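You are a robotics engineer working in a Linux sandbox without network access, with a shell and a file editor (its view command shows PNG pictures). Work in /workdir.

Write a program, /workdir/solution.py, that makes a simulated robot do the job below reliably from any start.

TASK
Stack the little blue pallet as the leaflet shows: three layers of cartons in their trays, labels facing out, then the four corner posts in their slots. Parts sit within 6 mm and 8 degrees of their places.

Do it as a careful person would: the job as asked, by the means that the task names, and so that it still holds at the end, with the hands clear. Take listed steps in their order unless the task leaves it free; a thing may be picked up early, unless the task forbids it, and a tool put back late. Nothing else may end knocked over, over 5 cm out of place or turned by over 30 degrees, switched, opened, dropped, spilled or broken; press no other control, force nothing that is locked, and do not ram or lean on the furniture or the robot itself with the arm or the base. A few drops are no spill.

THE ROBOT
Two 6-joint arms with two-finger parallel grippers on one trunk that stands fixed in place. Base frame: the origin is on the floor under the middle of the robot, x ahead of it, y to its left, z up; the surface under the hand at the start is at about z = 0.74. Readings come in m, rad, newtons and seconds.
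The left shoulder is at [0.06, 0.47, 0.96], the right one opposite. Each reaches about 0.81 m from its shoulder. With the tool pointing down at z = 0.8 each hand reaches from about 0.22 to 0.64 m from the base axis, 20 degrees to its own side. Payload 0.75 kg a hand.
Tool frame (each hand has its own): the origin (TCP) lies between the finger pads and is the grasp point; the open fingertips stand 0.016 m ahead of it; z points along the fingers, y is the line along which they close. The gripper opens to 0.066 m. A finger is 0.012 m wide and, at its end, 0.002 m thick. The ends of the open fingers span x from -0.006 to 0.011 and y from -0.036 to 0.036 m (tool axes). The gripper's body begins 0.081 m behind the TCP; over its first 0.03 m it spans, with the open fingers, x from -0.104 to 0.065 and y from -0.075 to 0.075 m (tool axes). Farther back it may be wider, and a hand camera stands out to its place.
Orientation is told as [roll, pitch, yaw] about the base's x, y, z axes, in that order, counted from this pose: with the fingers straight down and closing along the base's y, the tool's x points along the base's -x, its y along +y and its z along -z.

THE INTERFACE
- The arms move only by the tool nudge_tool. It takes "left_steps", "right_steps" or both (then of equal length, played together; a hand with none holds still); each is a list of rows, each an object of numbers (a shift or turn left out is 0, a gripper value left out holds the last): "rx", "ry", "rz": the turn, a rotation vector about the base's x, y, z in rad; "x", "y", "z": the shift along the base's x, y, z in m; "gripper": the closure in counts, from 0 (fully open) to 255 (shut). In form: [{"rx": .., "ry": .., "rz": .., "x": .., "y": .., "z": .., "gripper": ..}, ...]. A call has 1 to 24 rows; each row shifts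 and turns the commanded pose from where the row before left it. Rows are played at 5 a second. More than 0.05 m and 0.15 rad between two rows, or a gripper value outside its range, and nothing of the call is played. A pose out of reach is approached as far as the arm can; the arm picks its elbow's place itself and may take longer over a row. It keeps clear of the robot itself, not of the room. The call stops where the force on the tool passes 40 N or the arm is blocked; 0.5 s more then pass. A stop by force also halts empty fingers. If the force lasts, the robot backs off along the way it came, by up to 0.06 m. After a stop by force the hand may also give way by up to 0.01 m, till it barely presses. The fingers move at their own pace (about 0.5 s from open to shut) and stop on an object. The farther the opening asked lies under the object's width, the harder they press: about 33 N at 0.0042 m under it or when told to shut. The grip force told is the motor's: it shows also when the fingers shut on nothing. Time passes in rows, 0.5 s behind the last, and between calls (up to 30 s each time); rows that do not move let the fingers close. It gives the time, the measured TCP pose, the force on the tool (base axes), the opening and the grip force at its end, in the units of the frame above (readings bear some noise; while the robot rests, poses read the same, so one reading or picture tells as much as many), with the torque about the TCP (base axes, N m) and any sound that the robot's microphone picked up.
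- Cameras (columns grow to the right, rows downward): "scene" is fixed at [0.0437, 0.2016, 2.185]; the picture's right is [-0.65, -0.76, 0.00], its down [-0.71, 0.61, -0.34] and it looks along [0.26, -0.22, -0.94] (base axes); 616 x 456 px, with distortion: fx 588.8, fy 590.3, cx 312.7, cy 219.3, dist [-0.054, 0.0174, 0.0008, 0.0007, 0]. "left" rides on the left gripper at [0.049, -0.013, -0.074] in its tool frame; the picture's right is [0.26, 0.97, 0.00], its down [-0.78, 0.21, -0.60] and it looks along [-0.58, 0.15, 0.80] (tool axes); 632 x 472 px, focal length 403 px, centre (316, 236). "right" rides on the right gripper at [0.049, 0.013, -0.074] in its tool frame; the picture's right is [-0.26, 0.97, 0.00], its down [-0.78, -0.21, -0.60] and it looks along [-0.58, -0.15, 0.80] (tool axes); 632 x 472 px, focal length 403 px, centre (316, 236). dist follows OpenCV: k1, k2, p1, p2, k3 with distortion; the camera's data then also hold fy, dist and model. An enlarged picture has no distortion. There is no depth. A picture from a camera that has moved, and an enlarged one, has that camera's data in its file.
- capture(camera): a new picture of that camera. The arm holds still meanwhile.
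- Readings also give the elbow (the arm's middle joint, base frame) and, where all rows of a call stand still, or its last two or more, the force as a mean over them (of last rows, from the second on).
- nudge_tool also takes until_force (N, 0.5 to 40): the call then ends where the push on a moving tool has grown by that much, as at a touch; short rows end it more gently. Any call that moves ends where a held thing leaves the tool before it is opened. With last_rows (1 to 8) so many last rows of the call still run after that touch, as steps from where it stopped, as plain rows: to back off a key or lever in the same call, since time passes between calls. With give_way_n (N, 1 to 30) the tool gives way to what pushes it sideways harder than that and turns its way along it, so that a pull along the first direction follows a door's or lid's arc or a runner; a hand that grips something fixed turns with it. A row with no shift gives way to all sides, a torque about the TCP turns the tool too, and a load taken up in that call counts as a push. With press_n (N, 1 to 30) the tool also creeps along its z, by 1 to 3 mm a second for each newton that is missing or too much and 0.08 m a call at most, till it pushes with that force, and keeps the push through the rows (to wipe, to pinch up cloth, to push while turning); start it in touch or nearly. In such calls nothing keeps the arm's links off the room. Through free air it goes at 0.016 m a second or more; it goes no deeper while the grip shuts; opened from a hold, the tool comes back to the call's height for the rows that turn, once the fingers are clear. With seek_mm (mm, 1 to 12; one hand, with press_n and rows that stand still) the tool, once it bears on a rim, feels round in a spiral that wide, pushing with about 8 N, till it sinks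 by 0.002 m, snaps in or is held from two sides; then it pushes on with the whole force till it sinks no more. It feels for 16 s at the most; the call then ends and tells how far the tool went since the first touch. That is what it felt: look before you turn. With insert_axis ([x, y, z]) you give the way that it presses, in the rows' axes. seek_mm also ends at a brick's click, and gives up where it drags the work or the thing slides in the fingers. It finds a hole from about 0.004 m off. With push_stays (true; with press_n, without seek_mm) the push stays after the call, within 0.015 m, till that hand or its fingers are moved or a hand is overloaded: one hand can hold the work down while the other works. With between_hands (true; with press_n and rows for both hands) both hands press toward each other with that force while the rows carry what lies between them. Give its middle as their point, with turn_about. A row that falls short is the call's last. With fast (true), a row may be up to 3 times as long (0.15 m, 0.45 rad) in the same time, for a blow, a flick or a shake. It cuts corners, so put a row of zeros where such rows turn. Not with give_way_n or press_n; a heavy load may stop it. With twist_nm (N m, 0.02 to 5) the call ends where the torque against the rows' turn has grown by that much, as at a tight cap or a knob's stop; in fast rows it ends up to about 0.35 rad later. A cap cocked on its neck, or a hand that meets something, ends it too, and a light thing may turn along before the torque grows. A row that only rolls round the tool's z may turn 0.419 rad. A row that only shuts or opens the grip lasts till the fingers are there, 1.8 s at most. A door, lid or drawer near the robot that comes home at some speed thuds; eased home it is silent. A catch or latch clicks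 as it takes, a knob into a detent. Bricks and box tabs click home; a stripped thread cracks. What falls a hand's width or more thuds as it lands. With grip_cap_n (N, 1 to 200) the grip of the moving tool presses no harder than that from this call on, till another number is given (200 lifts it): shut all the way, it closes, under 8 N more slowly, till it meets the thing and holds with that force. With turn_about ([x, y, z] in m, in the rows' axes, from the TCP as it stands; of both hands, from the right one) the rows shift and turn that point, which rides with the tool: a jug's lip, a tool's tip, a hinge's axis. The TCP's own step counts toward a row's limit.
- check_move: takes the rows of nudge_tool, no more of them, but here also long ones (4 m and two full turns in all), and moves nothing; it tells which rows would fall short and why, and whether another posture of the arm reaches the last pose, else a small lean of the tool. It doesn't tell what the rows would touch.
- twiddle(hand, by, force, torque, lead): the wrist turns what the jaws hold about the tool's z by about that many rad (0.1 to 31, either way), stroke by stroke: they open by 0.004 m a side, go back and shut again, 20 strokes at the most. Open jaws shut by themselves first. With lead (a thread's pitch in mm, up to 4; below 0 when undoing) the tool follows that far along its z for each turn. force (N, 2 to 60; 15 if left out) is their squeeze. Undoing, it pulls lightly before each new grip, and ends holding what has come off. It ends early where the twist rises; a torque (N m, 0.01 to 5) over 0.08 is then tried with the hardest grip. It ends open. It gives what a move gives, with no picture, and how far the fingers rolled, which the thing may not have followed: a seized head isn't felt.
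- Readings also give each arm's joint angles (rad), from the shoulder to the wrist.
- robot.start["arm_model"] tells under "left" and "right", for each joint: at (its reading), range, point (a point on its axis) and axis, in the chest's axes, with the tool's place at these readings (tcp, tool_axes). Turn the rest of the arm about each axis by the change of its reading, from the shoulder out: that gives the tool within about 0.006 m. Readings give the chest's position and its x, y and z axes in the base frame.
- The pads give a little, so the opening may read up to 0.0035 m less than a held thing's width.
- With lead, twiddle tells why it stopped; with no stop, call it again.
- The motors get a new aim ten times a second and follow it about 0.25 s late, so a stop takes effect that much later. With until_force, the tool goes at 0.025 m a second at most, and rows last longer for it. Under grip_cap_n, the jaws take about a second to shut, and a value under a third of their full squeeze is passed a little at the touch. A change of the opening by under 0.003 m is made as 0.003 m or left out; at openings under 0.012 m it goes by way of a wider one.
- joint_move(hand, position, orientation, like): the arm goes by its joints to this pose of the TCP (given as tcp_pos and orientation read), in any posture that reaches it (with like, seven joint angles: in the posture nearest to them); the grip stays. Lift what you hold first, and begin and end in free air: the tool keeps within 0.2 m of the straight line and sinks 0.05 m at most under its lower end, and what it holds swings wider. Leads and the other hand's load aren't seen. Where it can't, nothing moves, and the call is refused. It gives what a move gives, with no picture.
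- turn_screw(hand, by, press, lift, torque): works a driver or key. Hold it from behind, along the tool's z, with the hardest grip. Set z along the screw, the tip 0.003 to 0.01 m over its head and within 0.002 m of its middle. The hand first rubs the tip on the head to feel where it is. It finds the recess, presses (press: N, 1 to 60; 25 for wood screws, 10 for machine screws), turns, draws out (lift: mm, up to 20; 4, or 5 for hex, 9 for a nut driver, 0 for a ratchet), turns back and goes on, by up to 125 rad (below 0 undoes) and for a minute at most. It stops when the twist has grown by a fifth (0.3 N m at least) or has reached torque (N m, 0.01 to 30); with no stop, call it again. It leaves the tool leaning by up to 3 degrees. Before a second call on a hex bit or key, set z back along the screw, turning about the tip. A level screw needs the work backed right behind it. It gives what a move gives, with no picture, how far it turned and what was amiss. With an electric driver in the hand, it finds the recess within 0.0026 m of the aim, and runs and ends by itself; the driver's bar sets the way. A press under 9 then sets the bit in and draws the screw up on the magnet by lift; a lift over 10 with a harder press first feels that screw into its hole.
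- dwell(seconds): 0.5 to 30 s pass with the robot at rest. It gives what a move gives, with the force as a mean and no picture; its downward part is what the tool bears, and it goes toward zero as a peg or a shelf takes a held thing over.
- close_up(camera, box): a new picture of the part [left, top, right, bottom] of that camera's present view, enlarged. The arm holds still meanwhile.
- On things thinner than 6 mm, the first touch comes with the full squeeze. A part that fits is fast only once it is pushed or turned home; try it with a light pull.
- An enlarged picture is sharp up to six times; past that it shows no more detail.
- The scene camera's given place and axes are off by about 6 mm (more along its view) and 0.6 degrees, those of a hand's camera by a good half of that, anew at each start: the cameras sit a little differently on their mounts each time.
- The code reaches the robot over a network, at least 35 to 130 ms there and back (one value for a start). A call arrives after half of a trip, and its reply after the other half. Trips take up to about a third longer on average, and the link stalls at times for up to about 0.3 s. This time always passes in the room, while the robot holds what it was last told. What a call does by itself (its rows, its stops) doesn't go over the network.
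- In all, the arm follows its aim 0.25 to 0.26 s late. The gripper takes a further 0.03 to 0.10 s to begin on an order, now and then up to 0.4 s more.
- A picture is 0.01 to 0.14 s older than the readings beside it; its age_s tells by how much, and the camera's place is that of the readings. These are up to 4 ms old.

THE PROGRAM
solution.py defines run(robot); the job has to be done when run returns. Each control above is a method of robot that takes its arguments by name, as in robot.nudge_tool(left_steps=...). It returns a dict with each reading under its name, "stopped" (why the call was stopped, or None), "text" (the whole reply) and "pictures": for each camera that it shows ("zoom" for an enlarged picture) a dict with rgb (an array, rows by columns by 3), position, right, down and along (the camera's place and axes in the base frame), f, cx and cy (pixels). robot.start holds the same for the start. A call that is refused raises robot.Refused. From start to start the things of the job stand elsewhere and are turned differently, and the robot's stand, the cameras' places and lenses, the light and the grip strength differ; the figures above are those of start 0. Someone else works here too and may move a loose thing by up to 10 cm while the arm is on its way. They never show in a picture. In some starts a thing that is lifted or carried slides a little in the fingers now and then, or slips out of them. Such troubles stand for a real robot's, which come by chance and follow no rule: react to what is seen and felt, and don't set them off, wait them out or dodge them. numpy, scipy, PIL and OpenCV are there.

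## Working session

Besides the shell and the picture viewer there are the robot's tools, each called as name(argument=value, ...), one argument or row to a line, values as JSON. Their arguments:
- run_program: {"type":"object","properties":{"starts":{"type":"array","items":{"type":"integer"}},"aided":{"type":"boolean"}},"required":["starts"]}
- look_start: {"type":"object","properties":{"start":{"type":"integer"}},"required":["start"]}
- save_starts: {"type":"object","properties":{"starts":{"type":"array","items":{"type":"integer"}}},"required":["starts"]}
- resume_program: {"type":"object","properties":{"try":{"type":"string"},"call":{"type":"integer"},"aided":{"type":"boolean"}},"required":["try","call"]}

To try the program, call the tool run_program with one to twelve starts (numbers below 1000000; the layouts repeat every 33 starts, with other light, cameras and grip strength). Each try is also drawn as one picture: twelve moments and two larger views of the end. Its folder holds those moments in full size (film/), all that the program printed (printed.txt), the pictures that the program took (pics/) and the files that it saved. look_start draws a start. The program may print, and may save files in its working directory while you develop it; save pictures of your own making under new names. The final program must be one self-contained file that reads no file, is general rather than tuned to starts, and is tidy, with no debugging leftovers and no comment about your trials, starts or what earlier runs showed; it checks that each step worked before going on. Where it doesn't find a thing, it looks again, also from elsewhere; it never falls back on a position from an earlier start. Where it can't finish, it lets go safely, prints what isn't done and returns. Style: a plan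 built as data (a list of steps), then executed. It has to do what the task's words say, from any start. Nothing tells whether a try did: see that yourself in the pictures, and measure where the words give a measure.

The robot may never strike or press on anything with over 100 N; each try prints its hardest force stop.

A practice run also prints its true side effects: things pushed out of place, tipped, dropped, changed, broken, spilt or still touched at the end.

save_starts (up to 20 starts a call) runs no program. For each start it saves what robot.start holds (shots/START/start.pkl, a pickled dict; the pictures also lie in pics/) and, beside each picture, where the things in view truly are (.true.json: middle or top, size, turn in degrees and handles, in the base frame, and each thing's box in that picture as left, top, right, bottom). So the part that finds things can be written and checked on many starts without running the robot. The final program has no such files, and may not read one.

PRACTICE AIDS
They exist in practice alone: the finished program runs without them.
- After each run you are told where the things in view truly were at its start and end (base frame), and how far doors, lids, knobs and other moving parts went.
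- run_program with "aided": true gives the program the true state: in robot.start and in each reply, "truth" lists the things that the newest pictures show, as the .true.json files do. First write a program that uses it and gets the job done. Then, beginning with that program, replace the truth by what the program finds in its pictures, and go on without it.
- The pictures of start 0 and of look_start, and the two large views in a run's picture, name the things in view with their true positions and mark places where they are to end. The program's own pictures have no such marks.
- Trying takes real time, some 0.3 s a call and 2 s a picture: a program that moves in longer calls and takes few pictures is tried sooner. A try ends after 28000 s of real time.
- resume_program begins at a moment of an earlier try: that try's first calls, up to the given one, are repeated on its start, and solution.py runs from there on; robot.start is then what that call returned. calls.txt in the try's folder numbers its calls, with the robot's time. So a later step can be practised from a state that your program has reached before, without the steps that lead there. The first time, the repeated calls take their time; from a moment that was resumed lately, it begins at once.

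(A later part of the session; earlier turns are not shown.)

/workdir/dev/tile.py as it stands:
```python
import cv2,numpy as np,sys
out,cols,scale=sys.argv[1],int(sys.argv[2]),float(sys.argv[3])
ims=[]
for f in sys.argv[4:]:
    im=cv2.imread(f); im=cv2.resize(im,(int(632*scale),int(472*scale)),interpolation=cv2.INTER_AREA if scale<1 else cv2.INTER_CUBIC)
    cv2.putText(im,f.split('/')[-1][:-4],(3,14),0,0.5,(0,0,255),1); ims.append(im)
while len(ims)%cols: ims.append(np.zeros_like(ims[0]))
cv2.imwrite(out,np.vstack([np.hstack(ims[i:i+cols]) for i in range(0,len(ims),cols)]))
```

```bash
cd /workdir; cat src/07_planner.py src/08_skills.py
```

```text
# ---------------------------------------------------------------- choosing hand, grasp and place

Grasp = namedtuple("Grasp", "tool square opening cost rough")
Handling = namedtuple("Handling", "grasps width hover")
Move = namedtuple("Move", "cost arm body grasp target")
STAND_OFF = shift(z=-0.055)


def carton_grasps():
    """Across the width. Rough ones are not square to the faces and only serve to fetch a far carton."""
    grasps = []
    for yaw, along, tilt in grid((0, 180), (0, -8, 8, -16, 16, -25, 25), (0, -12, 12, -24, 24, -36, 36, -50, 50)):
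        point, cost = np.array([along, 0, 19 + abs(tilt) / 25]) * MM, abs(along) / 25 + (tilt / 24) ** 2
        square = fingers_at(point, yaw * DEG, tilt * DEG)
        grasps.append(Grasp(square, square, 57 * MM, cost, False))
        if tilt in (0, 24, 36, 50) and abs(along) in (0, 25):
            for twist, skew in grid((0, -14, 14, -26, 26), (0, -12, 12, -22, 22))[1:]:
                tool = fingers_at(point, (yaw + twist) * DEG, tilt * DEG, skew * DEG)
                grasps.append(Grasp(tool, square, WIDE_OPEN, cost + 4 + (twist / 14) ** 2 + (skew / 10) ** 2, True))
    return grasps


def tray_grasps():
    grasps = []
    for side, yaw, along, tilt in grid(range(4), (0, 180), (0, -25, 25, -48, 48), (0, -12, 12, -24, 24, -36, 36, -48, 48)):
        point = np.array([along, 69.25, 5.5 + abs(tilt) / 18]) * MM
        tool = turn(Z, side * QUARTER) @ fingers_at(point, yaw * DEG, tilt * DEG)
        grasps.append(Grasp(tool, tool, 20 * MM, abs(along) / 30 + (tilt / 24) ** 2, False))
    return grasps


def post_grasps():
    """By the top of either leg. With the rough ones the camera cannot see the foot."""
    grasps, other_leg, other_finger = [], np.eye(4)[[1, 0, 2, 3]], np.diag([1, -1, 1, 1])
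    for blind, tilt in grid((0, 1), (0, 8, 16, 24, 32, 40, 48)):
        point = np.array([-13.5 - 2.5 * blind, -1.5, POST_LENGTH - 12]) * MM
        first = fingers_at(point, 0, tilt * DEG) if blind else fingers_at(point, np.pi, -tilt * DEG)
        for tool in (first, other_leg @ first @ other_finger):
            grasps.append(Grasp(tool, tool, 15 * MM, (tilt / 14) ** 2, bool(blind or tilt > 24)))
    return grasps


HANDLING = {"tray": Handling(tray_grasps(), 2.5 * MM, 40 * MM), "post": Handling(post_grasps(), 3 * MM, 33 * MM),
            **dict.fromkeys(CARTONS, Handling(carton_grasps(), 44 * MM, 52 * MM))}
TOWER = Shape(4)
TOWER.box((-77, -77, 0), (77, 77, SLOT_FLOOR + POST_LENGTH), "wood")


def present_grasp(body):
    tool = inverse(body.local)
    return HANDLING[body.kind].grasps[0]._replace(tool=tool, square=tool)


class Planner:
    """Finds moves: a hand and a grasp that suit both where a part is and where it is to go."""

    def __init__(self, cell):
        self.cell, self.builder = cell, cell.arms["right"]
        self.way = []

    def costs(self, arm, body, pose, grasps, extra=(), slack=0.0):
        """How awkward each grasp is with the body at a pose: infinite if out of reach or obstructed."""
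        tools = pose @ np.array([grasp.tool for grasp in grasps])
        lifted = shift(z=HANDLING[body.kind].hover * np.array([[0], [0.3], [1]])) @ tools
        joints, reached = arm.solve(np.concatenate([lifted, [tools @ STAND_OFF]]), REACH + slack)
        costs = np.full(len(grasps), np.inf)
        own, others = Obstacles([(body.shape, pose)]), self.cell.obstacles([body], extra)
        for opening in {grasp.opening for grasp in grasps}:
            chosen = np.nonzero(reached.all(0) & [grasp.opening == opening for grasp in grasps])[0]
            if len(chosen):
                centres, radii = arm.balls(joints[:, chosen], opening)
                bulky = radii + 0.006 * (radii > 0)
                room = others.clearance(centres, bulky, 0.02).min(0)
                fits = (room > 1.5 * MM - slack / 2) & (own.clearance(centres, bulky, 0.005).min(0) > 1 * MM)
                stretch = np.clip(1 - joints[:, chosen, 2].min(0) / 0.8, 0, 1)
                costs[chosen] = np.where(fits, 2 * np.exp(-np.maximum(room, 0) / 0.004) + 2 * stretch, np.inf)
        return costs

    def pick_ups(self, arm, body, rough, extra=()):
        """The grasps by which an arm can take a body where it is, with their costs, best first."""
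        grasps = [grasp for grasp in HANDLING[body.kind].grasps if rough or not grasp.rough]
        costs = self.costs(arm, body, body.pose(), grasps, extra) + [grasp.cost for grasp in grasps]
        return [(costs[k], grasps[k]) for k in np.argsort(costs) if np.isfinite(costs[k])]

    def best_move(self, arm, body, pick_ups, targets, extra=()):
        moves = []
        for target in targets if pick_ups else []:
            costs = self.costs(arm, body, target, [grasp for _, grasp in pick_ups], extra)
            costs += [cost for cost, _ in pick_ups]
            moves.append(Move(costs.min(), arm, body, pick_ups[costs.argmin()][1], target))
        return cheapest(moves)

    def direct(self, body, targets):
        """The best move straight to one of some equivalent poses, or None."""
        return cheapest([self.best_move(arm, body, self.pick_ups(arm, body, False), targets)
                         for arm in self.cell.arms.values()])

    def reserved(self):
        """What the pallet will sweep on its way to the working place, and the stack that will stand there."""
        return [(SHAPES["pallet"], pose) for pose in self.way] + [(TOWER, (self.way or [self.cell.pallet.pose()])[-1])]

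    def free_spots(self, body):
        """Poses on the table with room round them, those that the building arm reaches well coming first."""
        yaws = np.arange(0, 360, 30) * DEG
        spots = upright(*grid(np.arange(0.305, 0.68, 0.025), np.arange(-0.58, 0.56, 0.025), yaws).T)
        outline = OUTLINES[body.kind]
        points = carry(spots, outline[outline[:, Z] == 0] + [0, 0, 0.01])
        room = Obstacles(self.cell.scene([body]) + self.reserved(), table=False).clearance(points, limit=0.04)
        beyond = np.abs(apart(spots, SHOULDERS[self.builder.hand]) - 0.43) - 0.12
        cost = 25 * np.maximum(beyond, 0) + 2 * apart(spots, body.pose()) + 40 * (0.04 - room)
        usable = (room > 0.018) & (points[..., X].min(1) > MAT[X][0] + 0.008) & (apart(spots, body.pose()) > 0.02)
        return spots[usable], cost[usable]

    def stop_over(self, body, targets=(), holder=None):
        """The best move to a free spot from which the body can be taken on, or None."""
        spots, costs = self.free_spots(body)
        arms = self.cell.arms.values() if holder is None else [holder]
        plain = [grasp for grasp in HANDLING[body.kind].grasps if grasp.cost < 1.4 and not grasp.rough]
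        moves = []
        for arm in arms:
            if holder is None:
                pick_ups = self.pick_ups(arm, body, True)[:6]
            else:
                pick_ups = [(0, present_grasp(body))]
            if not pick_ups:
                continue
            pick_ups = [(cost, grasp._replace(tool=grasp.square), grasp) for cost, grasp in pick_ups]
            tools = spots[:, None] @ np.array([square.tool for _, square, _ in pick_ups])
            reached = arm.solve(shift(z=HANDLING[body.kind].hover) @ tools, REACH - 0.004)[1].any(1)
            found = 0
            for k in [k for k in np.argsort(costs) if reached[k]][:150]:
                there = self.costs(arm, body, spots[k], [square for _, square, _ in pick_ups])
                there += [cost for cost, _, _ in pick_ups]
                if np.isfinite(there.min()):
                    onward = self.onward_cost(body, spots[k], plain, targets)
                    moves.append(Move(there.min() + costs[k] + onward, arm, body, pick_ups[there.argmin()][2], spots[k]))
                    found += 1 if onward < 10 else 0.15
                if found >= 6:
                    break
        return cheapest(moves)

    def onward_cost(self, body, spot, grasps, targets):
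        """How hard it will be to take a body on from a spot, even beside the finished stack."""
        tower = self.reserved()[-1:]
        costs = self.costs(self.builder, body, spot, grasps, tower) + [grasp.cost for grasp in grasps]
        if len(targets) and np.isfinite(costs.min()):
            costs = costs + np.min([self.costs(self.builder, body, target, grasps) for target in targets], 0)
        if np.isfinite(costs.min()):
            return min(costs.min(), 9)
        return 10 + min(self.costs(self.cell.arms["left"], body, spot, grasps, tower).min(), 10)

    def blockers(self, way):
        """The loose things that the pallet would come near on a way, or None if a fixture is among them."""
        swept = Obstacles([(SHAPES["pallet"], pose) for pose in way], table=False)
        goal = Obstacles([(SHAPES["pallet"], way[-1])], table=False)
        near = []
        for body in self.cell.present([self.cell.pallet]):
            points = carry(body.pose(), OUTLINES[body.kind]) * [1, 1, 0] + [0, 0, TABLE + 0.01]
            if body in (self.cell.rack, self.cell.leaflet):
                if swept.clearance(points) < 0.015 or goal.clearance(points, limit=0.1) < 0.08:
                    return None
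            elif body.parent is None and (swept.clearance(points) < 0.008 or goal.clearance(points) < 0.018):
                near.append(body)
        return near

    def choose_way(self):
        """Picks a working place well within the building arm's reach, and the way there."""
        start, shoulder, options = self.cell.pallet.pose(), SHOULDERS[self.builder.hand], []
        x0, y0, yaw = start[X, 3], start[Y, 3], heading(start)
        for x, y in grid(np.arange(0.37, 0.54, 0.02), np.arange(-0.3, -0.08, 0.02)):
            goal = upright(x, y, yaw)
            radius = apart(goal, shoulder)
            for via in (goal, upright(x, y0, yaw), upright(x0, y, yaw)) if 0.43 < radius < 0.5 else ():
                way = [*between(start, via, 4), *between(via, goal, 4)]
                near = self.blockers(way)
                if near is not None:
                    length = apart(start, via) + apart(via, goal)
                    options.append((len(near) + sum(body.kind == "tray" for body in near) + 6 * length
                                    + 30 * max(0, radius - 0.475) + 0.5 * (via is not goal), way))
        if not options:
            raise GiveUp("there is no room for the pallet within reach")
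        self.way = min(options, key=lambda option: option[0])[1]


def cheapest(moves):
    return min((move for move in moves if move is not None and np.isfinite(move.cost)),
               key=lambda move: move.cost, default=None)


# ---------------------------------------------------------------- handling the parts

IN_HAND = doubt(1.2, 1.2, 1.2, 1.2)
SET_DOWN = {"post": doubt(1.2, 1.5, 1.2, 2), **dict.fromkeys(("tray", *CARTONS), doubt(1.5, 0.6, 0.4, 1.5))}
POKES = 14


def raised(frame, height):
    return shift(z=height) @ frame


def foot(body):
    """The lower corners of a body, in its own frame."""
    corners = body.shape.corners()
    return corners[corners[:, Z] == 0]


def grips(arm, body):
    return arm.opening > max(HANDLING[body.kind].width - 5 * MM, 0.6 * MM)


class Handler:
    """Picks parts up and puts them down, looking before and after."""

    def __init__(self, cell, planner):
        self.cell, self.planner = cell, planner

    def pick(self, arm, body, grasp):
        cell, handling, planned = self.cell, HANDLING[body.kind], body.pose()
        cell.travel(arm, arm.reach(planned @ grasp.tool @ STAND_OFF), grasp.opening)
        if not cell.look(arm, body):
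            body.lost = True
            raise Setback(f"the {body.kind} is not where it was")
        if apart(body.pose(), planned) > 0.02 or np.isinf(self.planner.costs(arm, body, body.pose(), [grasp], slack=0.005)[0]):
            raise Setback(f"the {body.kind} has to be taken in another way")
        tool = body.pose() @ grasp.tool
        arm.glide([tool @ shift(z=-0.03), tool])
        if arm.settle(tool, 1.5 * MM, tries=3) > 4 * MM:
            raise Setback(f"the fingers do not get round the {body.kind}")
        arm.grip(0)
        if not grips(arm, body) or arm.opening > handling.width + (18 if grasp.square is not grasp.tool else 2) * MM:
            raise Setback(f"the fingers did not close on the {body.kind}")
        local = inverse(arm.pose()) @ body.pose()
        if arm.opening < handling.width + 1 * MM:
            local = displace(twist_of(local @ grasp.tool) * [1, 0, 1, 0, 1, 0]) @ inverse(grasp.square)
        body.attach(arm, local, IN_HAND)
        arm.held = body
        arm.glide(raised(arm.pose(), handling.hover))

    def check_load(self, arm, support=None):
        """Measures how the load sits in the fingers and, if given, what it is to be put on."""
        body, view = arm.held, arm.photograph()
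        if not grips(arm, body):
            raise Setback(f"the {body.kind} has slipped out of the fingers")
        for slide in (1, 3):
            body.loosen(IN_HAND * slide)
            if self.cell.measure(view, body, max_reach=130):
                break
        else:
            raise Setback(f"the {body.kind} does not sit in the fingers as it should")
        if support is not None and self.cell.measure(view, support) is False and not self.cell.confirm(view, support):
            support.lost = True
            raise Setback(f"the {support.kind} is not where it was")
        self.cell.study(view, [body, support] if support else [body])

    def holding(self, arm, target):
        """The tool pose that puts the load at a target."""
        return target @ inverse(arm.held.local)

    def bring(self, arm, target, tolerance, tries=4):
        """Moves the load to a pose; tells how far its foot still is from there."""
        return arm.settle(self.holding(arm, target), tolerance, carry(arm.held.local, foot(arm.held)), tries)

    def lower(self, arm, target, press=1.5 * MM):
        """Lowers the load on to its target; tells whether it got all the way down."""
        for extra in (0, 2 * MM):
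            arm.glide(self.holding(arm, raised(target, -press - extra)), GENTLE, free=False)
            height = arm.held.centre()[Z] - carry(target, arm.held.shape.corners())[:, Z].mean()
            if height < 1.5 * MM:
                break
        return height < 4 * MM

    def release(self, arm, parent, target):
        """Opens the fingers, draws back and looks at the part; it counts as lost if it isn't seen."""
        cell, body = self.cell, arm.held
        pose = body.pose()
        resting = target if body.kind == "post" and parent else upright(*pose[:2, 3], heading(pose), target[Z, 3])
        arm.grip(HANDLING[body.kind].grasps[0].opening)
        arm.held = None
        body.attach(parent, resting if parent is None else inverse(parent.pose()) @ resting, SET_DOWN[body.kind])
        arm.glide(arm.pose() @ STAND_OFF)
        if not cell.look(arm, body) and not cell.inspect(arm, body):
            body.attach(None, flattened(resting), ANYWHERE)
            body.lost = True
            raise Setback(f"the {body.kind} is not where it was let go")

    def set_down(self, arm, spot):
        body = arm.held
        self.cell.travel(arm, arm.reach(self.holding(arm, raised(spot, HANDLING[body.kind].hover))))
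        self.check_load(arm)
        self.bring(arm, raised(spot, 0.008), 3 * MM, 2)
        if not self.lower(arm, spot):
            raise Setback(f"something is under the {body.kind}")
        self.release(arm, None, spot)

    def jostle(self):
        """Allows for the pallet and its top layer having been nudged."""
        load = self.cell.load()
        self.cell.pallet.loosen(doubt(0.3, 0, 0, 0.15))
        for body in load:
            if body.local[Z, 3] > max(other.local[Z, 3] for other in load) - 0.01:
                body.loosen(doubt(0.7, 0.1, 0.1, 0.6))

    def stack(self, arm, local):
        """Puts a tray or a carton on the pallet; a carton comes down a little outside its neighbours."""
        cell, body = self.cell, arm.held
        outward = np.sign(local[:2, 3]) * 6 * MM * (body.kind in CARTONS)

        def goal(height, aside=0):
            return cell.pallet.pose() @ shift(*aside * outward, height) @ local

        cell.travel(arm, arm.reach(self.holding(arm, goal(HANDLING[body.kind].hover, 1))))
        self.check_load(arm, cell.pallet)
        for _ in range(3):
            if body.kind in CARTONS:
                arm.glide([self.holding(arm, goal(height, 1)) for height in (0.045, 0.02)])
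                self.check_load(arm)
                self.bring(arm, goal(0.018), 1.2 * MM)
            else:
                arm.glide(self.holding(arm, goal(0.006)))
                self.check_load(arm)
                self.bring(arm, goal(0.004), 0.8 * MM, 6)
            down = self.lower(arm, goal(0))
            self.jostle()
            if down:
                return self.release(arm, cell.pallet, goal(0))
            arm.glide(raised(arm.pose(), 0.02))
            self.check_load(arm)
        raise Setback(f"the {body.kind} does not go down")

    def insert(self, arm, seat):
        """Lines a post's foot up with its slot by eye and pokes, until it goes in."""
        cell, post = self.cell, arm.held

        def goal(height, aside=0.0):
            return cell.pallet.pose() @ seat @ shift(aside, aside, (DECK - SLOT_FLOOR) * MM + height)

        def offset():
            return (inverse(goal(0)) @ post.pose())[:3, 3]

        def sink(depth):
            arm.glide(self.holding(arm, goal(-depth)), GENTLE, free=False)
            return -offset()[Z]

        cell.travel(arm, arm.reach(self.holding(arm, goal(0.011, 0.008))))
        self.check_load(arm, cell.pallet)
        for _ in range(POKES):
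            for _ in range(3):
                self.bring(arm, goal(0.004), 0.6 * MM, 2)
                self.check_load(arm)
                if norm(offset()[:2]) < 0.8 * MM:
                    break
            if sink(0.005) > 0.002 and sink(0.013) > 0.008:
                break
            arm.glide(raised(arm.pose(), 0.004 - min(offset()[Z], 0)), GENTLE)
            self.jostle()
            self.check_load(arm)
        else:
            raise Setback("the post does not find its slot")
        sink((DECK - SLOT_FLOOR + 3) * MM)
        self.jostle()
        self.release(arm, cell.pallet, cell.pallet.pose() @ seat)

    def drag_pallet(self, goal):
        """Presses the fingertips lightly on the empty deck and draws it along."""
        cell, pallet, best = self.cell, self.cell.pallet, None
        start = pallet.pose()
        travel, obstacles = goal[:3, 3] - start[:3, 3], cell.obstacles([pallet])
        travel *= 1 + 0.006 / norm(travel)
        for arm, (ahead, tilt, turned) in itertools.product(
                cell.arms.values(), grid((0, 0.02, 0.04, 0.06), np.arange(0, 51, 10) * DEG, (0, -0.4, 0.4))):
            point = start[:3, 3] + ahead * travel / norm(travel) + [0, 0, DECK * MM + 0.005 * np.sin(tilt)]
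            outward = point - SHOULDERS[arm.hand][:3, 3]
            tool = fingers_at(point, np.arctan2(outward[Y], outward[X]) + turned, tilt)
            tools = shift(*np.outer(travel, np.linspace(0, 1, 5))) @ tool
            joints, reached = arm.solve(np.concatenate([tools, raised(tools, 0.04)]), REACH - 0.004)
            cost = tilt + abs(turned) + 5 * abs(ahead - 0.02) + (arm is not self.planner.builder)
            if reached.all() and (best is None or cost < best[0]) and cell.clearance(arm, joints, obstacles).min() > 0.008:
                best = cost, arm, tools
        if best is None:
            raise Setback("no hand can draw the pallet along")
        _, arm, tools = best
        cell.travel(arm, arm.reach(raised(tools[0], 0.04)), 0.05)
        if not cell.look(arm, pallet) or apart(pallet.pose(), start) > 0.012:
            raise Setback("the pallet is not where it was")
        arm.glide([raised(tools[0], 0.004), raised(tools[0], -0.009)], free=False)
        arm.glide(raised(tools, -0.009), 0.012, free=False)
        pallet.attach(None, flattened(shift(*(arm.pose() - tools[0])[:3, 3]) @ start), doubt(10, 0.3, 0.15, 8))
        arm.glide(raised(arm.pose(), 0.04))
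        if not cell.inspect(arm, pallet, 0.28):
            pallet.lost = True
            raise Setback("the pallet did not follow the hand")
```

```bash
cd /workdir; cat src/09_job.py dev/hook.py dev/common.py dev/full.py dev/lib.py dev/build.py
```

```text
# ---------------------------------------------------------------- the job

Slot = namedtuple("Slot", "kind pose")
Step = namedtuple("Step", "name action arguments")
LAYERS = (("brown", 1), ("yellow", -1), ("brown", 1))
ATTEMPTS = 8


def poses_for(body, slot):
    """The ways in which a body may sit in a slot; a carton has its label on the slot's +y side."""
    quarters = range(4) if body.kind == "tray" else [2 * (body.kind in CARTONS and body.label < 0)]
    return [slot.pose @ turn(Z, k * QUARTER) for k in quarters]


def misfit(body, slot):
    """How far a stacked body's middle is from its place, and by what angle it is turned."""
    middle = shift(*body.shape.corners().mean(0))
    twists = [twist_of(inverse(pose @ middle) @ body.local @ middle) for pose in poses_for(body, slot)]
    return min(((norm(twist[:3]), norm(twist[3:])) for twist in twists), key=lambda pair: pair[1])


def overhang(tray):
    """How far a tray's corners reach out toward the posts."""
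    return np.abs(carry(tray.local, foot(tray))[:, :2]).max() - tray.shape.high[:, X].max()


class Job:
    """The steps of the plan. Each one looks at the state of things first, so it can be begun again."""

    def __init__(self, robot):
        self.cell = Cell(robot)
        self.planner = Planner(self.cell)
        self.handler = Handler(self.cell, self.planner)
        self.calibrated, self.home, self.placings = [], None, {}

    def take_stock(self):
        cell = self.cell
        cell.survey_from_above()
        for arm in 2 * list(cell.arms.values()):
            if arm not in self.calibrated:
                self.calibrated += [arm] * cell.calibrate(arm)
            if arm not in self.calibrated:
                cell.sweep()
        cell.sweep()
        if cell.pallet.lost or len(self.calibrated) < len(cell.arms):
            raise Setback("the pallet is not to be seen")
        self.home = cell.pallet.pose()

    def account_for_all(self):
        if any(not body.searched for body in self.cell.missing()):
            self.cell.search()
        if self.cell.pallet.lost:
            self.cell.pallet.searched = False
            raise Setback("the pallet is not to be seen")

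    def set_aside(self, move):
        self.handler.pick(move.arm, move.body, move.grasp)
        self.handler.set_down(move.arm, move.target)

    def fetch_pallet(self):
        cell, planner = self.cell, self.planner
        self.account_for_all()
        planner.choose_way()
        for _ in range(10):
            blockers = planner.blockers(planner.way)
            if not blockers:
                break
            self.set_aside(self.first_move(planner.stop_over(body) for body in blockers))
        if planner.blockers(planner.way) != []:
            raise Setback("the pallet's way is not clear")
        for goal in (planner.way[len(planner.way) // 2 - 1], planner.way[-1]):
            for _ in range(4):
                if apart(cell.pallet.pose(), goal) > 0.014:
                    self.handler.drag_pallet(goal)
        if apart(cell.pallet.pose(), planner.way[-1]) > 0.025:
            raise Setback("the pallet does not come")
        planner.way = []

    def first_move(self, moves):
        move = next((move for move in moves if move is not None), None)
        if move is None:
            raise Setback("no hand can take the part")
        return move

    def occupant(self, slot):
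        near = [body for body in self.cell.load() if body.kind == slot.kind and misfit(body, slot)[0] < 0.025]
        return near[0] if near else None

    def satisfied(self, body, slot):
        """The first placings have to be neat; later ones need only be within the job's measure."""
        distance, angle = misfit(body, slot)
        patience = self.placings.get(id(slot), 0)
        if body.kind == "tray" and overhang(body) > (1.1 + 0.3 * patience) * MM:
            return False
        return distance < min(2.8 + 0.7 * patience, 5.5) * MM and angle < min(3 + patience, 7) * DEG

    def fill(self, slot):
        """Gets a part of the right kind into a slot, by way of the table if no single move does it."""
        cell, planner = self.cell, self.planner
        for _ in range(10):
            self.account_for_all()
            body = self.occupant(slot)
            if body is not None and self.satisfied(body, slot):
                return
            loose = [b for b in cell.present() if b.kind == slot.kind and b.parent is not cell.pallet]
            loose.sort(key=lambda b: apart(b.pose(), cell.pallet.pose()))
            choice = [body] if body is not None else loose
            targets = {b: [cell.pallet.pose() @ pose for pose in poses_for(b, slot)] for b in choice}
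            moves = [planner.direct(b, targets[b]) for b in choice]
            move = cheapest([m._replace(cost=m.cost + 12 * apart(m.body.pose(), cell.pallet.pose())) for m in moves if m])
            if move is None:
                self.set_aside(self.first_move(planner.stop_over(b, targets[b]) for b in choice))
            elif slot.kind in CARTONS and abs(move.body.label) < LABEL_SURE:
                if not cell.read_label(move.body):
                    self.set_aside(self.first_move([planner.stop_over(move.body)]))
            else:
                local = inverse(cell.pallet.pose()) @ move.target
                self.handler.pick(move.arm, move.body, move.grasp)
                (self.handler.insert if slot.kind == "post" else self.handler.stack)(move.arm, local)
                self.placings[id(slot)] = self.placings.get(id(slot), 0) + 1
        raise Setback(f"no {slot.kind} stays in its place")

    def recover(self):
        """Gets the hands empty and up after a setback."""
        for arm in self.cell.arms.values():
            body = arm.held
            if body is not None and not grips(arm, body):
                body.attach(None, flattened(body.pose()), ANYWHERE)
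                arm.held, body.lost = None, True
            if arm.held is None and arm.opening < 0.055:
                arm.grip(min(arm.opening + 0.014, WIDE_OPEN))
            if arm.pose()[Z, 3] < 0.95:
                arm.follow(arm.joints() + 0.1 * RISES[0], CAREFUL)
            if arm.held is not None:
                self.handler.set_down(arm, self.first_move([self.planner.stop_over(body, holder=arm)]).target)

    def stand_clear(self):
        for arm in self.cell.arms.values():
            self.cell.park(arm)


def make_plan():
    plan = [Step("find the parts", Job.take_stock, ()), Step("draw the pallet within reach", Job.fetch_pallet, ())]
    for layer, (colour, mirror) in enumerate(LAYERS):
        floor = (DECK + layer * (TRAY_FLOOR + CARTON_HEIGHT)) * MM
        plan.append(Step(f"tray {layer + 1}", Job.fill, (Slot("tray", shift(z=floor)),)))
        for k in range(4):
            pose = turn(Z, -mirror * k * QUARTER) @ shift(mirror * 23 * MM, 43 * MM, floor + TRAY_FLOOR * MM)
            plan.append(Step(f"carton {k + 1} of layer {layer + 1}", Job.fill, (Slot(colour, pose),)))
    for corner in range(4):
        plan.append(Step(f"post {corner + 1}", Job.fill, (Slot("post", post_seat(corner, 76, SLOT_FLOOR)),)))
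    return plan + [Step("stand clear", Job.stand_clear, ())]


def carry_out(job, step):
    trouble = None
    for _ in range(ATTEMPTS):
        try:
            if trouble is not None:
                job.recover()
            return step.action(job, *step.arguments)
        except Setback as setback:
            trouble = setback
    raise GiveUp(trouble)


def run(robot):
    job, plan = Job(robot), make_plan()
    for done, step in enumerate(plan):
        try:
            carry_out(job, step)
        except GiveUp as reason:
            print(f"Stopped because {reason}. Not done: {', '.join(step.name for step in plan[done:])}.")
            return
    print("The pallet is stacked.")

# ======== development hook (never in the final program)
import threading as _th, os as _os, sys as _sys, faulthandler as _fh, pickle as _pk, time as _time, types as _types, zlib as _zl, traceback as _tb
np.set_printoptions(precision=2,suppress=True,linewidth=220)
def _dog(seconds):
    def bite():
        log('WATCHDOG'); 
        try: _fh.dump_traceback(file=_LOG)
        except Exception: pass
        print('WATCHDOG',flush=True); _os._exit(3)
    t=_th.Timer(seconds,bite); t.daemon=True; t.start()
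_LOG=None; _STATE=dict(clock=0,calls=0,pics=0,truth=None,cell=None,view=None,draw=None)
def log(*a):
    if _LOG: print('%6.1f c%d'%(_STATE['clock'],_STATE['calls']),*a,file=_LOG,flush=True)
    else: print(*a)
def name(b): return f"{b.kind}{_STATE['cell'].bodies.index(b)}"
def mmdeg(T): return twist_of(T)/doubt(1,1,1,1)
class _Robot:
    def __init__(s,r): s._r=r; s.start=r.start; s.Refused=r.Refused
    def __getattr__(s,k):
        f=getattr(s._r,k)
        def call(**kw):
            r=f(**kw); _STATE['calls']+=1; _STATE['clock']=r.get('clock',_STATE['clock'])
            if r.get('truth'): _STATE['truth']=r['truth']
            if r.get('stopped'): log('STOPPED',r['stopped'],r['text'][:500])
            elif 'sound' in r.get('text','') or 'thud' in r.get('text',''): log('SOUND',r['text'][-300:])
            for p in r.get('pictures',{}).values(): _STATE['pic']=p
            _STATE['reply']=r
            return r
        return call
def snapshot(cell):
    idx={id(n):i for i,n in enumerate(cell.belief.nodes)}; out=[]
    for n in cell.belief.nodes:
        d={k:v for k,v in n.__dict__.items() if k not in('belief','robot','mount','camera','parent','held')}
        d['parent']=idx.get(id(n.parent)); 
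        if isinstance(n,Arm): d['held']=idx.get(id(n.held))
        out.append(d)
    return dict(nodes=out,P=cell.belief.covariance.astype(np.float64),mat=cell.mat_tint,clock=_STATE['clock'],calls=_STATE['calls'])
def restore(cell,s):
    N=cell.belief.nodes
    for n,d in zip(N,s['nodes']):
        n.__dict__.update(d); n.parent=None if d['parent'] is None else N[d['parent']]
        if 'held' in d: n.held=None if d['held'] is None else N[d['held']]
    cell.belief.covariance=s['P'].copy(); cell.mat_tint=s['mat']
def _flush():
    v=_STATE['view']
    if v is not None and v._n:
        cv2.imwrite('v%03d.jpg'%v._n,v._im,[1,80]); _STATE['view']=None
def _install(files=True):
    ci=Cell.__init__
    def init(s,robot): ci(s,robot); _STATE['cell']=s
    Cell.__init__=init
    vc=View.classify
    def classify(v,mat):
        vc(v,mat)
        if files: _flush()
        _STATE['pics']+=1; v._n=_STATE['pics']; _STATE['view']=v
        im=v.rgb[:,:,::-1].copy(); im[v.hidden>0]=(im[v.hidden>0]*.7+[60,0,0]).astype(np.uint8); v._im=cv2.resize(im,None,fx=1.5,fy=1.5,interpolation=cv2.INTER_CUBIC)
        c=_STATE['cell']; cam=c.belief.nodes.index(v.camera)
        log('VIEW',v._n,'cam',{3:'left',7:'right'}.get(cam,'scene'))
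        if files:
            p={k:x for k,x in _STATE['pic'].items() if k!='rgb'}; p['png']=cv2.imencode('.png',v.rgb)[1]
            with open('snaps.pkl','ab') as f: _pk.dump((v._n,_zl.compress(_pk.dumps(dict(s=snapshot(c),cam=cam,pic=p,hidden=v.hidden,mat=mat,truth=_STATE['truth'])),1)),f)
    View.classify=classify
    cm=Cell.match
    def match(s,view,body,guess=None,max_reach=60):
        m=cm(s,view,body,guess,max_reach)
        if m is not None and hasattr(view,'_im'):
            ok=convincing(m); S=view.edge_samples(body.shape,m.pose,s.scene([body]))
            if S is not None:
                for p in view.project(carry(m.pose,S.points))[0]: cv2.circle(view._im,tuple(np.round((p*1.5+.25)*8).astype(int).tolist()),9,(0,255,0) if ok else (0,0,255),-1,shift=3)
            log('   ',name(body).ljust(9),'ok' if ok else 'NO','sh %.2f su %.2f L %3d chi %4.1f'%(m.share,m.support,m.length/MM,m.surprise),mmdeg(inverse(body.pose())@m.pose))
        elif max_reach==60: log('   ',name(body),'no match')
        return m
    Cell.match=match
    si=Setback.__init__
    def sinit(s,*a): si(s,*a); log('SETBACK',*a)
    Setback.__init__=sinit
def report(cell):
    tr=_STATE['truth'] or []
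    for b in cell.bodies:
        s=''
        if tr and not b.lost and b.kind not in('post','rack','leaflet'):
            t=min(tr,key=lambda t:norm(b.centre()-t['centre'])); s=f"err {(b.centre()-t['centre'])/MM} yaw {wrap(heading(b.pose())/DEG-t['yaw'],360/b.shape.symmetry):.1f}"
            if b.kind in CARTONS: s+=' label %.1f %s'%(b.label,'ok' if b.label*np.cos(heading(b.pose())-t['yaw']*DEG)<0 else 'WRONG' if b.label else '?')
        log(name(b).ljust(9),'LOST' if b.lost else '',b.centre()*1000,'%.1f'%(heading(b.pose())/DEG),s)
    for a in cell.arms.values():
        P=cell.belief.covariance
        log(a.hand,'off',a.offsets/DEG,'base',mmdeg(inverse(SHOULDERS[a.hand])@a.parent.local),'mount',mmdeg(inverse(camera_mount(a.hand))@a.mount.local),'lag',a.extra_lag.ravel()/DEG)
def devrun(robot,body,seconds):
    global _LOG
    _LOG=open('log.txt','w'); _dog(seconds); _install(); _STATE['truth']=robot.start.get('truth'); t=_time.time()
    try: body(_Robot(robot))
    except Exception: log(_tb.format_exc()); print(_tb.format_exc()[-600:])
    _flush()
    if _STATE['cell']: report(_STATE['cell'])
    print('real %.0f s, cpu %.0f s, %d pictures'%(_time.time()-t,_time.process_time(),_STATE['pics']))
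def truth_of(b):
    tr=_STATE['truth']; t=min(tr,key=lambda t:norm(b.centre()-t['centre'])); return t['centre'],t['yaw'],t['tilt']
def keep(cell):
    with open('keep.pkl','ab') as f: _pk.dump((_STATE['calls'],snapshot(cell)),f)
    log('KEEP')
def stock(robot):
    cell=Cell(robot); cell.survey_from_above()
    for arm in cell.arms.values(): cell.calibrate(arm)
    cell.sweep()
    return cell
def prepare(robot):
    cell=stock(robot)
    P=Planner(cell); H=Handler(cell,P); P.choose_way(); log('way',P.way[3][:2,3],P.way[-1][:2,3])
    for _ in range(6):
        B=P.blockers(P.way)
        if not B: break
        m=cheapest([P.stop_over(b) for b in B[:3]]); log('MOVE',m.arm.hand,name(m.body),m.cost,m.target[:2,3])
        H.pick(m.arm,m.body,m.grasp); H.set_down(m.arm,m.target)
    for goal in (P.way[3],P.way[-1]):
        for _ in range(3):
            if apart(cell.pallet.pose(),goal)<.012: break
            H.drag_pallet(goal); log('dragged',cell.pallet.centre(),heading(cell.pallet.pose())/DEG)
    P.way=[]
    return cell,P,H
def zoom(arm,point,fn,half=60):
    v=_STATE['view']; p=v.project(point[None])[0][0]; p=np.clip(p,[half,half*.75],[632-half,472-half*.75])
    im=arm.robot.close_up(camera=arm.hand,box=[int(p[0]-half),int(p[1]-half*.75),int(p[0]+half),int(p[1]+half*.75)])['pictures']['zoom']['rgb']; cv2.imwrite(fn,im[:,:,::-1])
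_run=run
def _wrap(cls,fn,before=None,after=None):
    f=getattr(cls,fn)
    def g(s,*a,**k):
        if before: before(s,*a,**k)
        r=f(s,*a,**k)
        if after: after(s,r,*a,**k)
        return r
    setattr(cls,fn,g)
def _gd(g): return 'tilt %.0f %s'%(lean(g.tool@DOWN)/DEG,'ROUGH' if g.rough else '')
_wrap(Handler,'pick',lambda s,arm,b,g:log('PICK',arm.hand,name(b),np.round(b.centre()[:2],2),_gd(g)),lambda s,r,arm,b,g:log('  gap %.1f'%(arm.opening/MM)))
_wrap(Handler,'set_down',lambda s,arm,t:log('SETDOWN',np.round(t[:2,3],2)))
_wrap(Handler,'lower',None,lambda s,r,arm,t,*a:log('  lower',r,mmdeg(inverse(t)@arm.held.pose())))
_wrap(Handler,'release',lambda s,arm,p,t:_STATE.update(b=arm.held),lambda s,r,arm,p,t:log('  released',name(_STATE['b']),mmdeg(inverse(p.pose()@_STATE.get('pl',np.eye(4)) if 0 else t)@_STATE['b'].pose())))
_wrap(Handler,'drag_pallet',None,lambda s,r,g:log('DRAGGED',s.cell.pallet.centre()[:2]*1000,g[:2,3]*1000))
_wrap(Handler,'jostle',lambda s:log('  poke',_STATE['cell'].arms['right'].held.pose()[:3,3]*1000) if getattr(_STATE['cell'].arms['right'].held,'kind','')=='post' else 0)
_wrap(Cell,'search',lambda s:log('SEARCH',[name(b) for b in s.missing()]),lambda s,r:log('SEARCHED',[name(b) for b in s.missing()]))
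_wrap(Cell,'adopt',None,lambda s,r,v,b,g:log('ADOPT',name(b),r,g[:2,3]) if _STATE['pics']>8 else 0)
_co=carry_out
def _keep(job):
    with open('keep.pkl','ab') as f: _pk.dump((_STATE['calls'],_zl.compress(_pk.dumps(dict(s=snapshot(job.cell),home=job.home,step=_STATE['step'])),1)),f)
def carry_out(job,step):
    _STATE['job']=job; _STATE['step']=step.name; _keep(job); log('STEP',step.name); _co(job,step)
def _summary():
    job=_STATE['job']; out=[]
    for st in make_plan():
        if st.action is Job.fill:
            sl=st.arguments[0]; b=job.occupant(sl)
            out.append('-' if b is None else '%s%.1f/%.1f'%(b.kind[0],misfit(b,sl)[0]/MM,misfit(b,sl)[1]/DEG)+('o%.1f'%(overhang(b)/MM) if b.kind=='tray' else ''))
    print(' '.join(out)); log('SUMMARY',*out)
def body(robot):
    try: _run(robot)
    finally: _summary()
def run(robot): devrun(robot,body,2700)
import glob,pickle,json,os,zlib,sys,time
os.environ['OMP_NUM_THREADS']='1'
for _f in sorted(glob.glob('/workdir/src/*.py')): exec(compile(open(_f).read(),_f,'exec'))
exec(open('/workdir/dev/hook.py').read())
class Stub:
    class Refused(Exception): pass
    def __init__(s,start): s.start=pickle.load(open(f'/workdir/shots/{start%33}/start.pkl','rb'))
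def layout(s):
    th={}
    for c in ['scene','left','right']:
        for t in json.load(open(f'/workdir/shots/{s}/pics/000_{c}.true.json'))['things']: th[(t['name'],tuple(t['centre']))]=t
    return list(th.values())
def snaps(run):
    out={}
    with open(glob.glob(f'/workdir/runs/{run}/snaps.pkl')[0],'rb') as f:
        for _ in range(5000):
            try: n,z=pickle.load(f); out[n]=z
            except Exception: break
    return out
def load_view(cell,z,state=True):
    d=pickle.loads(zlib.decompress(z))
    if state: restore(cell,d['s'])
    p=d['pic']; p['rgb']=cv2.imdecode(p['png'],1); v=View(p,cell.belief.nodes[d['cam']]); v.hidden=d['hidden']; _STATE['truth']=d['truth']; v.classify(d['mat']); return v,d
def undistorted(p):
    K=np.array([[p['f'],0,p['cx']-.5],[0,p['fy'],p['cy']-.5],[0,0,1]]); K2=K.copy(); K2[1,1]=p['f']
    return dict(p,rgb=cv2.undistort(p['rgb'],K,np.array(p['dist'],float),None,K2))
import sys,glob
src=''.join(open(f).read() for f in sorted(glob.glob('/workdir/src/*.py')))
if sys.argv[1]!='final':
    src+=open('/workdir/dev/hook.py').read()+open('/workdir/dev/common.py').read()+open('/workdir/dev/'+sys.argv[1]+'.py').read()
compile(src,'solution.py','exec'); open('/workdir/solution.py','w').write(src); print(len(src.splitlines()),'lines')
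```

```bash
cd /workdir; for s in 7 1 3; do echo "=== $s"; grep -v -E '^ *[0-9.]+ c[0-9]+     |VIEW' runs/016_start$s/log.txt | cut -c1-130 | head -60 | grep -v -E ' (pallet0|leaflet1|rack2|tray[0-9]|yellow[0-9]|brown1[0-9]|post[0-9]+) +(LOST)? *\['; done
```

```text
=== 7
   0.0 c0 STEP find the parts
  67.6 c30 STEP draw the pallet within reach
  81.8 c35   gap 42.1
  81.8 c35 SETDOWN [ 0.56 -0.55]
  92.1 c40   lower True [-0.25  1.23 -1.12  0.12  0.15 -0.03]
 107.2 c48   gap 42.1
 107.2 c48 SETDOWN [ 0.36 -0.28]
 114.6 c52   lower True [ 0.31  0.67  0.15 -0.17 -0.27 -0.04]
 132.5 c62 DRAGGED [383.07 -14.39] [370.   -20.81]
 144.8 c69 DRAGGED [374.87 -18.55] [370.   -20.81]
 157.2 c76 DRAGGED [369.75 -86.75] [ 370. -100.]
 157.2 c76 STEP tray 1
 171.0 c82   gap 1.8
 189.0 c94   lower True [-0.32 -0.94  1.22 -0.22  0.2  -0.08]
 191.9 c97 STEP carton 1 of layer 1
 209.2 c103   gap 42.1
 223.2 c112   lower True [ 2.24  0.57  0.57  0.07 -0.34 -0.14]
 226.9 c115 STEP carton 2 of layer 1
 240.7 c123   gap 42.1
 254.2 c132   lower True [ 0.15 -0.22 -0.48  0.05 -0.02  0.29]
 257.5 c135 STEP carton 3 of layer 1
 275.7 c142   gap 42.1
 281.1 c146 SETBACK the brown does not sit in the fingers as it should
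 283.5 c147 SETDOWN [ 0.53 -0.2 ]
 292.9 c150 SETBACK the brown does not sit in the fingers as it should
 295.2 c151 SETDOWN [ 0.53 -0.23]
 302.9 c154 SETBACK the brown does not sit in the fingers as it should
 305.4 c155 SETDOWN [ 0.53 -0.2 ]
 313.1 c158 SETBACK the brown does not sit in the fingers as it should
 315.5 c159 SETDOWN [ 0.53 -0.23]
 323.2 c162 SETBACK the brown does not sit in the fingers as it should
 325.6 c163 SETDOWN [ 0.53 -0.2 ]
 333.3 c166 SETBACK the brown does not sit in the fingers as it should
 335.4 c167 SETDOWN [ 0.53 -0.23]
 343.0 c170 SETBACK the brown does not sit in the fingers as it should
 345.1 c171 SETDOWN [ 0.53 -0.2 ]
 352.7 c174 SETBACK the brown does not sit in the fingers as it should
 352.7 c174 SUMMARY t1.0/0.3o1.1 b2.2/0.4 b0.9/0.2 - - - - - - - - - - - - - - - -
=== 1
   0.0 c0 STEP find the parts
  72.2 c32 STEP draw the pallet within reach
  86.3 c37   gap 42.2
  86.3 c37 SETDOWN [ 0.41 -0.5 ]
  94.8 c40 SETBACK the brown does not sit in the fingers as it should
  97.1 c41 SETDOWN [ 0.36 -0.55]
 109.7 c46   lower True [-0.19  0.   -0.9  -0.04 -0.01 -0.16]
 127.9 c54   gap 42.2
 127.9 c54 SETDOWN [ 0.43 -0.33]
 135.4 c58   lower True [-0.08  0.25 -0.29 -0.01 -0.28  0.08]
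 154.9 c68 DRAGGED [ 375.26 -112.36] [ 370. -120.]
 154.9 c68 STEP tray 1
 165.6 c73   gap 1.7
 173.7 c79   lower True [ 0.4  -0.48  0.26  0.06 -0.1  -0.29]
 176.6 c82 STEP carton 1 of layer 1
 188.2 c87   gap 42.2
 192.8 c89 SETBACK the brown does not sit in the fingers as it should
 195.2 c90 SETDOWN [ 0.53 -0.23]
 201.0 c92 SETBACK the brown does not sit in the fingers as it should
 203.5 c93 SETDOWN [ 0.53 -0.25]
 209.1 c95 SETBACK the brown does not sit in the fingers as it should
 211.6 c96 SETDOWN [ 0.53 -0.23]
 217.0 c98 SETBACK the brown does not sit in the fingers as it should
 219.5 c99 SETDOWN [ 0.53 -0.25]
 225.1 c101 SETBACK the brown does not sit in the fingers as it should
 227.2 c102 SETDOWN [ 0.53 -0.23]
 232.7 c104 SETBACK the brown does not sit in the fingers as it should
 234.9 c105 SETDOWN [ 0.53 -0.25]
 240.5 c107 SETBACK the brown does not sit in the fingers as it should
 242.6 c108 SETDOWN [ 0.53 -0.23]
 248.1 c110 SETBACK the brown does not sit in the fingers as it should
 248.1 c110 SUMMARY t0.6/0.4o1.0 - - - - - - - - - - - - - - - - - -
=== 3
   0.0 c0 STEP find the parts
  74.8 c32 STEP draw the pallet within reach
  97.4 c41   gap 42.0
  97.4 c41 SETDOWN [ 0.43 -0.48]
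 103.4 c43 SETBACK the brown does not sit in the fingers as it should
 105.5 c44 SETDOWN [ 0.43 -0.5 ]
 111.8 c46 SETBACK the brown does not sit in the fingers as it should
 114.1 c47 SETDOWN [ 0.41 -0.5 ]
 119.7 c49 SETBACK the brown does not sit in the fingers as it should
 122.2 c50 SETDOWN [ 0.38 -0.5 ]
 124.7 c52 SETBACK the brown does not sit in the fingers as it should
 126.9 c53 SETDOWN [ 0.38 -0.48]
 130.0 c55 SETBACK the brown does not sit in the fingers as it should
 132.2 c56 SETDOWN [ 0.38 -0.5 ]
 138.5 c58 SETBACK the brown does not sit in the fingers as it should
 140.5 c59 SETDOWN [ 0.38 -0.53]
 150.0 c62 SETBACK the brown does not sit in the fingers as it should
 152.0 c63 SETDOWN [ 0.38 -0.5 ]
 156.1 c65 SETBACK the brown does not sit in the fingers as it should
 156.1 c65 SUMMARY - - - - - - - - - - - - - - - - - - -
 156.1 c65 left off [-1.03  0.19 -0.18  2.52  1.71 -0.39] base [-1.79  3.4   2.82 -0.2   0.22  0.01] mount [1.48 1.4  0.99 0.13 0.
 156.1 c65 right off [-1.01  0.31 -0.5   3.28  1.81 -2.6 ] base [-0.03 -2.37  2.4   0.26  0.31 -0.01] mount [-1.11  3.45 -1.67 -0.
```

```bash
cd /workdir; grep -n -E 'c14[2-6] ' runs/016_start7/log.txt | cut -c1-150 | head -30; echo; grep -E 'c8[7-9] ' runs/016_start1/log.txt | cut -c1-150 | head; echo;  grep -E 'c4[1-3] ' runs/016_start3/log.txt | cut -c1-150 | head; grep PICK runs/016_start{7,1,3}/log.txt
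```

```text
294: 275.7 c142   gap 42.1
295: 278.9 c144 VIEW 40 cam right
296: 278.9 c144     brown14   ok sh 0.98 su 0.91 L 287 chi  1.1 [ 1.05 -0.15 -1.4   0.31  0.21 -0.12]
297: 278.9 c144     pallet0   ok sh 0.93 su 0.80 L  60 chi  0.3 [-0.02  0.24 -0.14 -0.02 -0.    0.  ]
298: 278.9 c144     tray4     NO sh 0.91 su 0.86 L  33 chi  0.0 [ 0.05 -0.01  0.05  0.01 -0.02 -0.  ]
299: 278.9 c144     brown10   ok sh 0.95 su 0.77 L 237 chi  1.1 [ 0.41 -0.25  0.   -0.04  0.06  0.01]
300: 278.9 c144     yellow8   ok sh 0.92 su 0.75 L 430 chi  0.3 [ 0.06 -0.11 -0.09  0.03 -0.01  0.1 ]
301: 278.9 c144     yellow7   ok sh 1.00 su 1.00 L 162 chi  0.1 [-0.11 -0.   -0.   -0.04  0.01 -0.02]
302: 281.1 c146 VIEW 41 cam right
303: 281.1 c146     brown14   NO sh 0.94 su 0.07 L 295 chi  0.1 [ 0.38 -0.06 -0.36  0.02 -0.09 -0.01]
304: 281.1 c146     brown14   NO sh 0.94 su 0.07 L 294 chi  0.0 [ 0.48 -0.09 -0.46 -0.02 -0.18 -0.  ]
305: 281.1 c146 SETBACK the brown does not sit in the fingers as it should

 188.2 c87   gap 42.2
 192.8 c89 VIEW 29 cam right
 192.8 c89     brown16   NO sh 0.96 su 0.05 L 291 chi  1.5 [ 1.74 -0.01 -1.13  0.38  0.05 -0.13]
 192.8 c89     brown16   NO sh 0.95 su 0.05 L 295 chi  0.4 [ 2.08 -0.01 -1.35  0.41  0.13 -0.13]
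 192.8 c89 SETBACK the brown does not sit in the fingers as it should

  97.4 c41   gap 42.0
  97.4 c41 SETDOWN [ 0.43 -0.48]
 103.4 c43 VIEW 16 cam right
 103.4 c43     brown11   NO sh 0.96 su 0.05 L 293 chi  1.2 [ 1.42 -0.23 -1.22  0.24  0.04 -0.03]
 103.4 c43     brown11   NO sh 0.95 su 0.05 L 297 chi  0.3 [ 1.68 -0.28 -1.42  0.19  0.1  -0.04]
 103.4 c43 SETBACK the brown does not sit in the fingers as it should
runs/016_start7/log.txt:  67.6 c30 PICK right brown17 [0.34 0.01] tilt 0 
runs/016_start7/log.txt:  95.0 c43 PICK right yellow8 [ 0.36 -0.25] tilt 0 
runs/016_start7/log.txt: 157.2 c76 PICK right tray4 [ 0.6  -0.21] tilt 0 
runs/016_start7/log.txt: 191.9 c97 PICK left brown10 [0.3  0.11] tilt 12 
runs/016_start7/log.txt: 226.9 c115 PICK left brown13 [0.42 0.14] tilt 12 
runs/016_start7/log.txt: 257.5 c135 PICK right brown14 [ 0.51 -0.46] tilt 12 
runs/016_start1/log.txt:  72.2 c32 PICK right brown13 [ 0.28 -0.18] tilt 0 
runs/016_start1/log.txt: 112.6 c49 PICK right brown17 [ 0.34 -0.06] tilt 0 
runs/016_start1/log.txt: 154.9 c68 PICK right tray3 [ 0.56 -0.27] tilt 0 
runs/016_start1/log.txt: 176.6 c82 PICK right brown16 [ 0.37 -0.26] tilt 0 
runs/016_start3/log.txt:  74.8 c32 PICK right brown11 [ 0.42 -0.14] tilt 0 
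```

```bash
cd /workdir; python dev/tile.py tmp/a.png 2 0.75 runs/016_start7/v040.jpg runs/016_start7/v041.jpg runs/016_start1/v029.jpg runs/016_start3/v016.jpg
```

```text
(no output)
```

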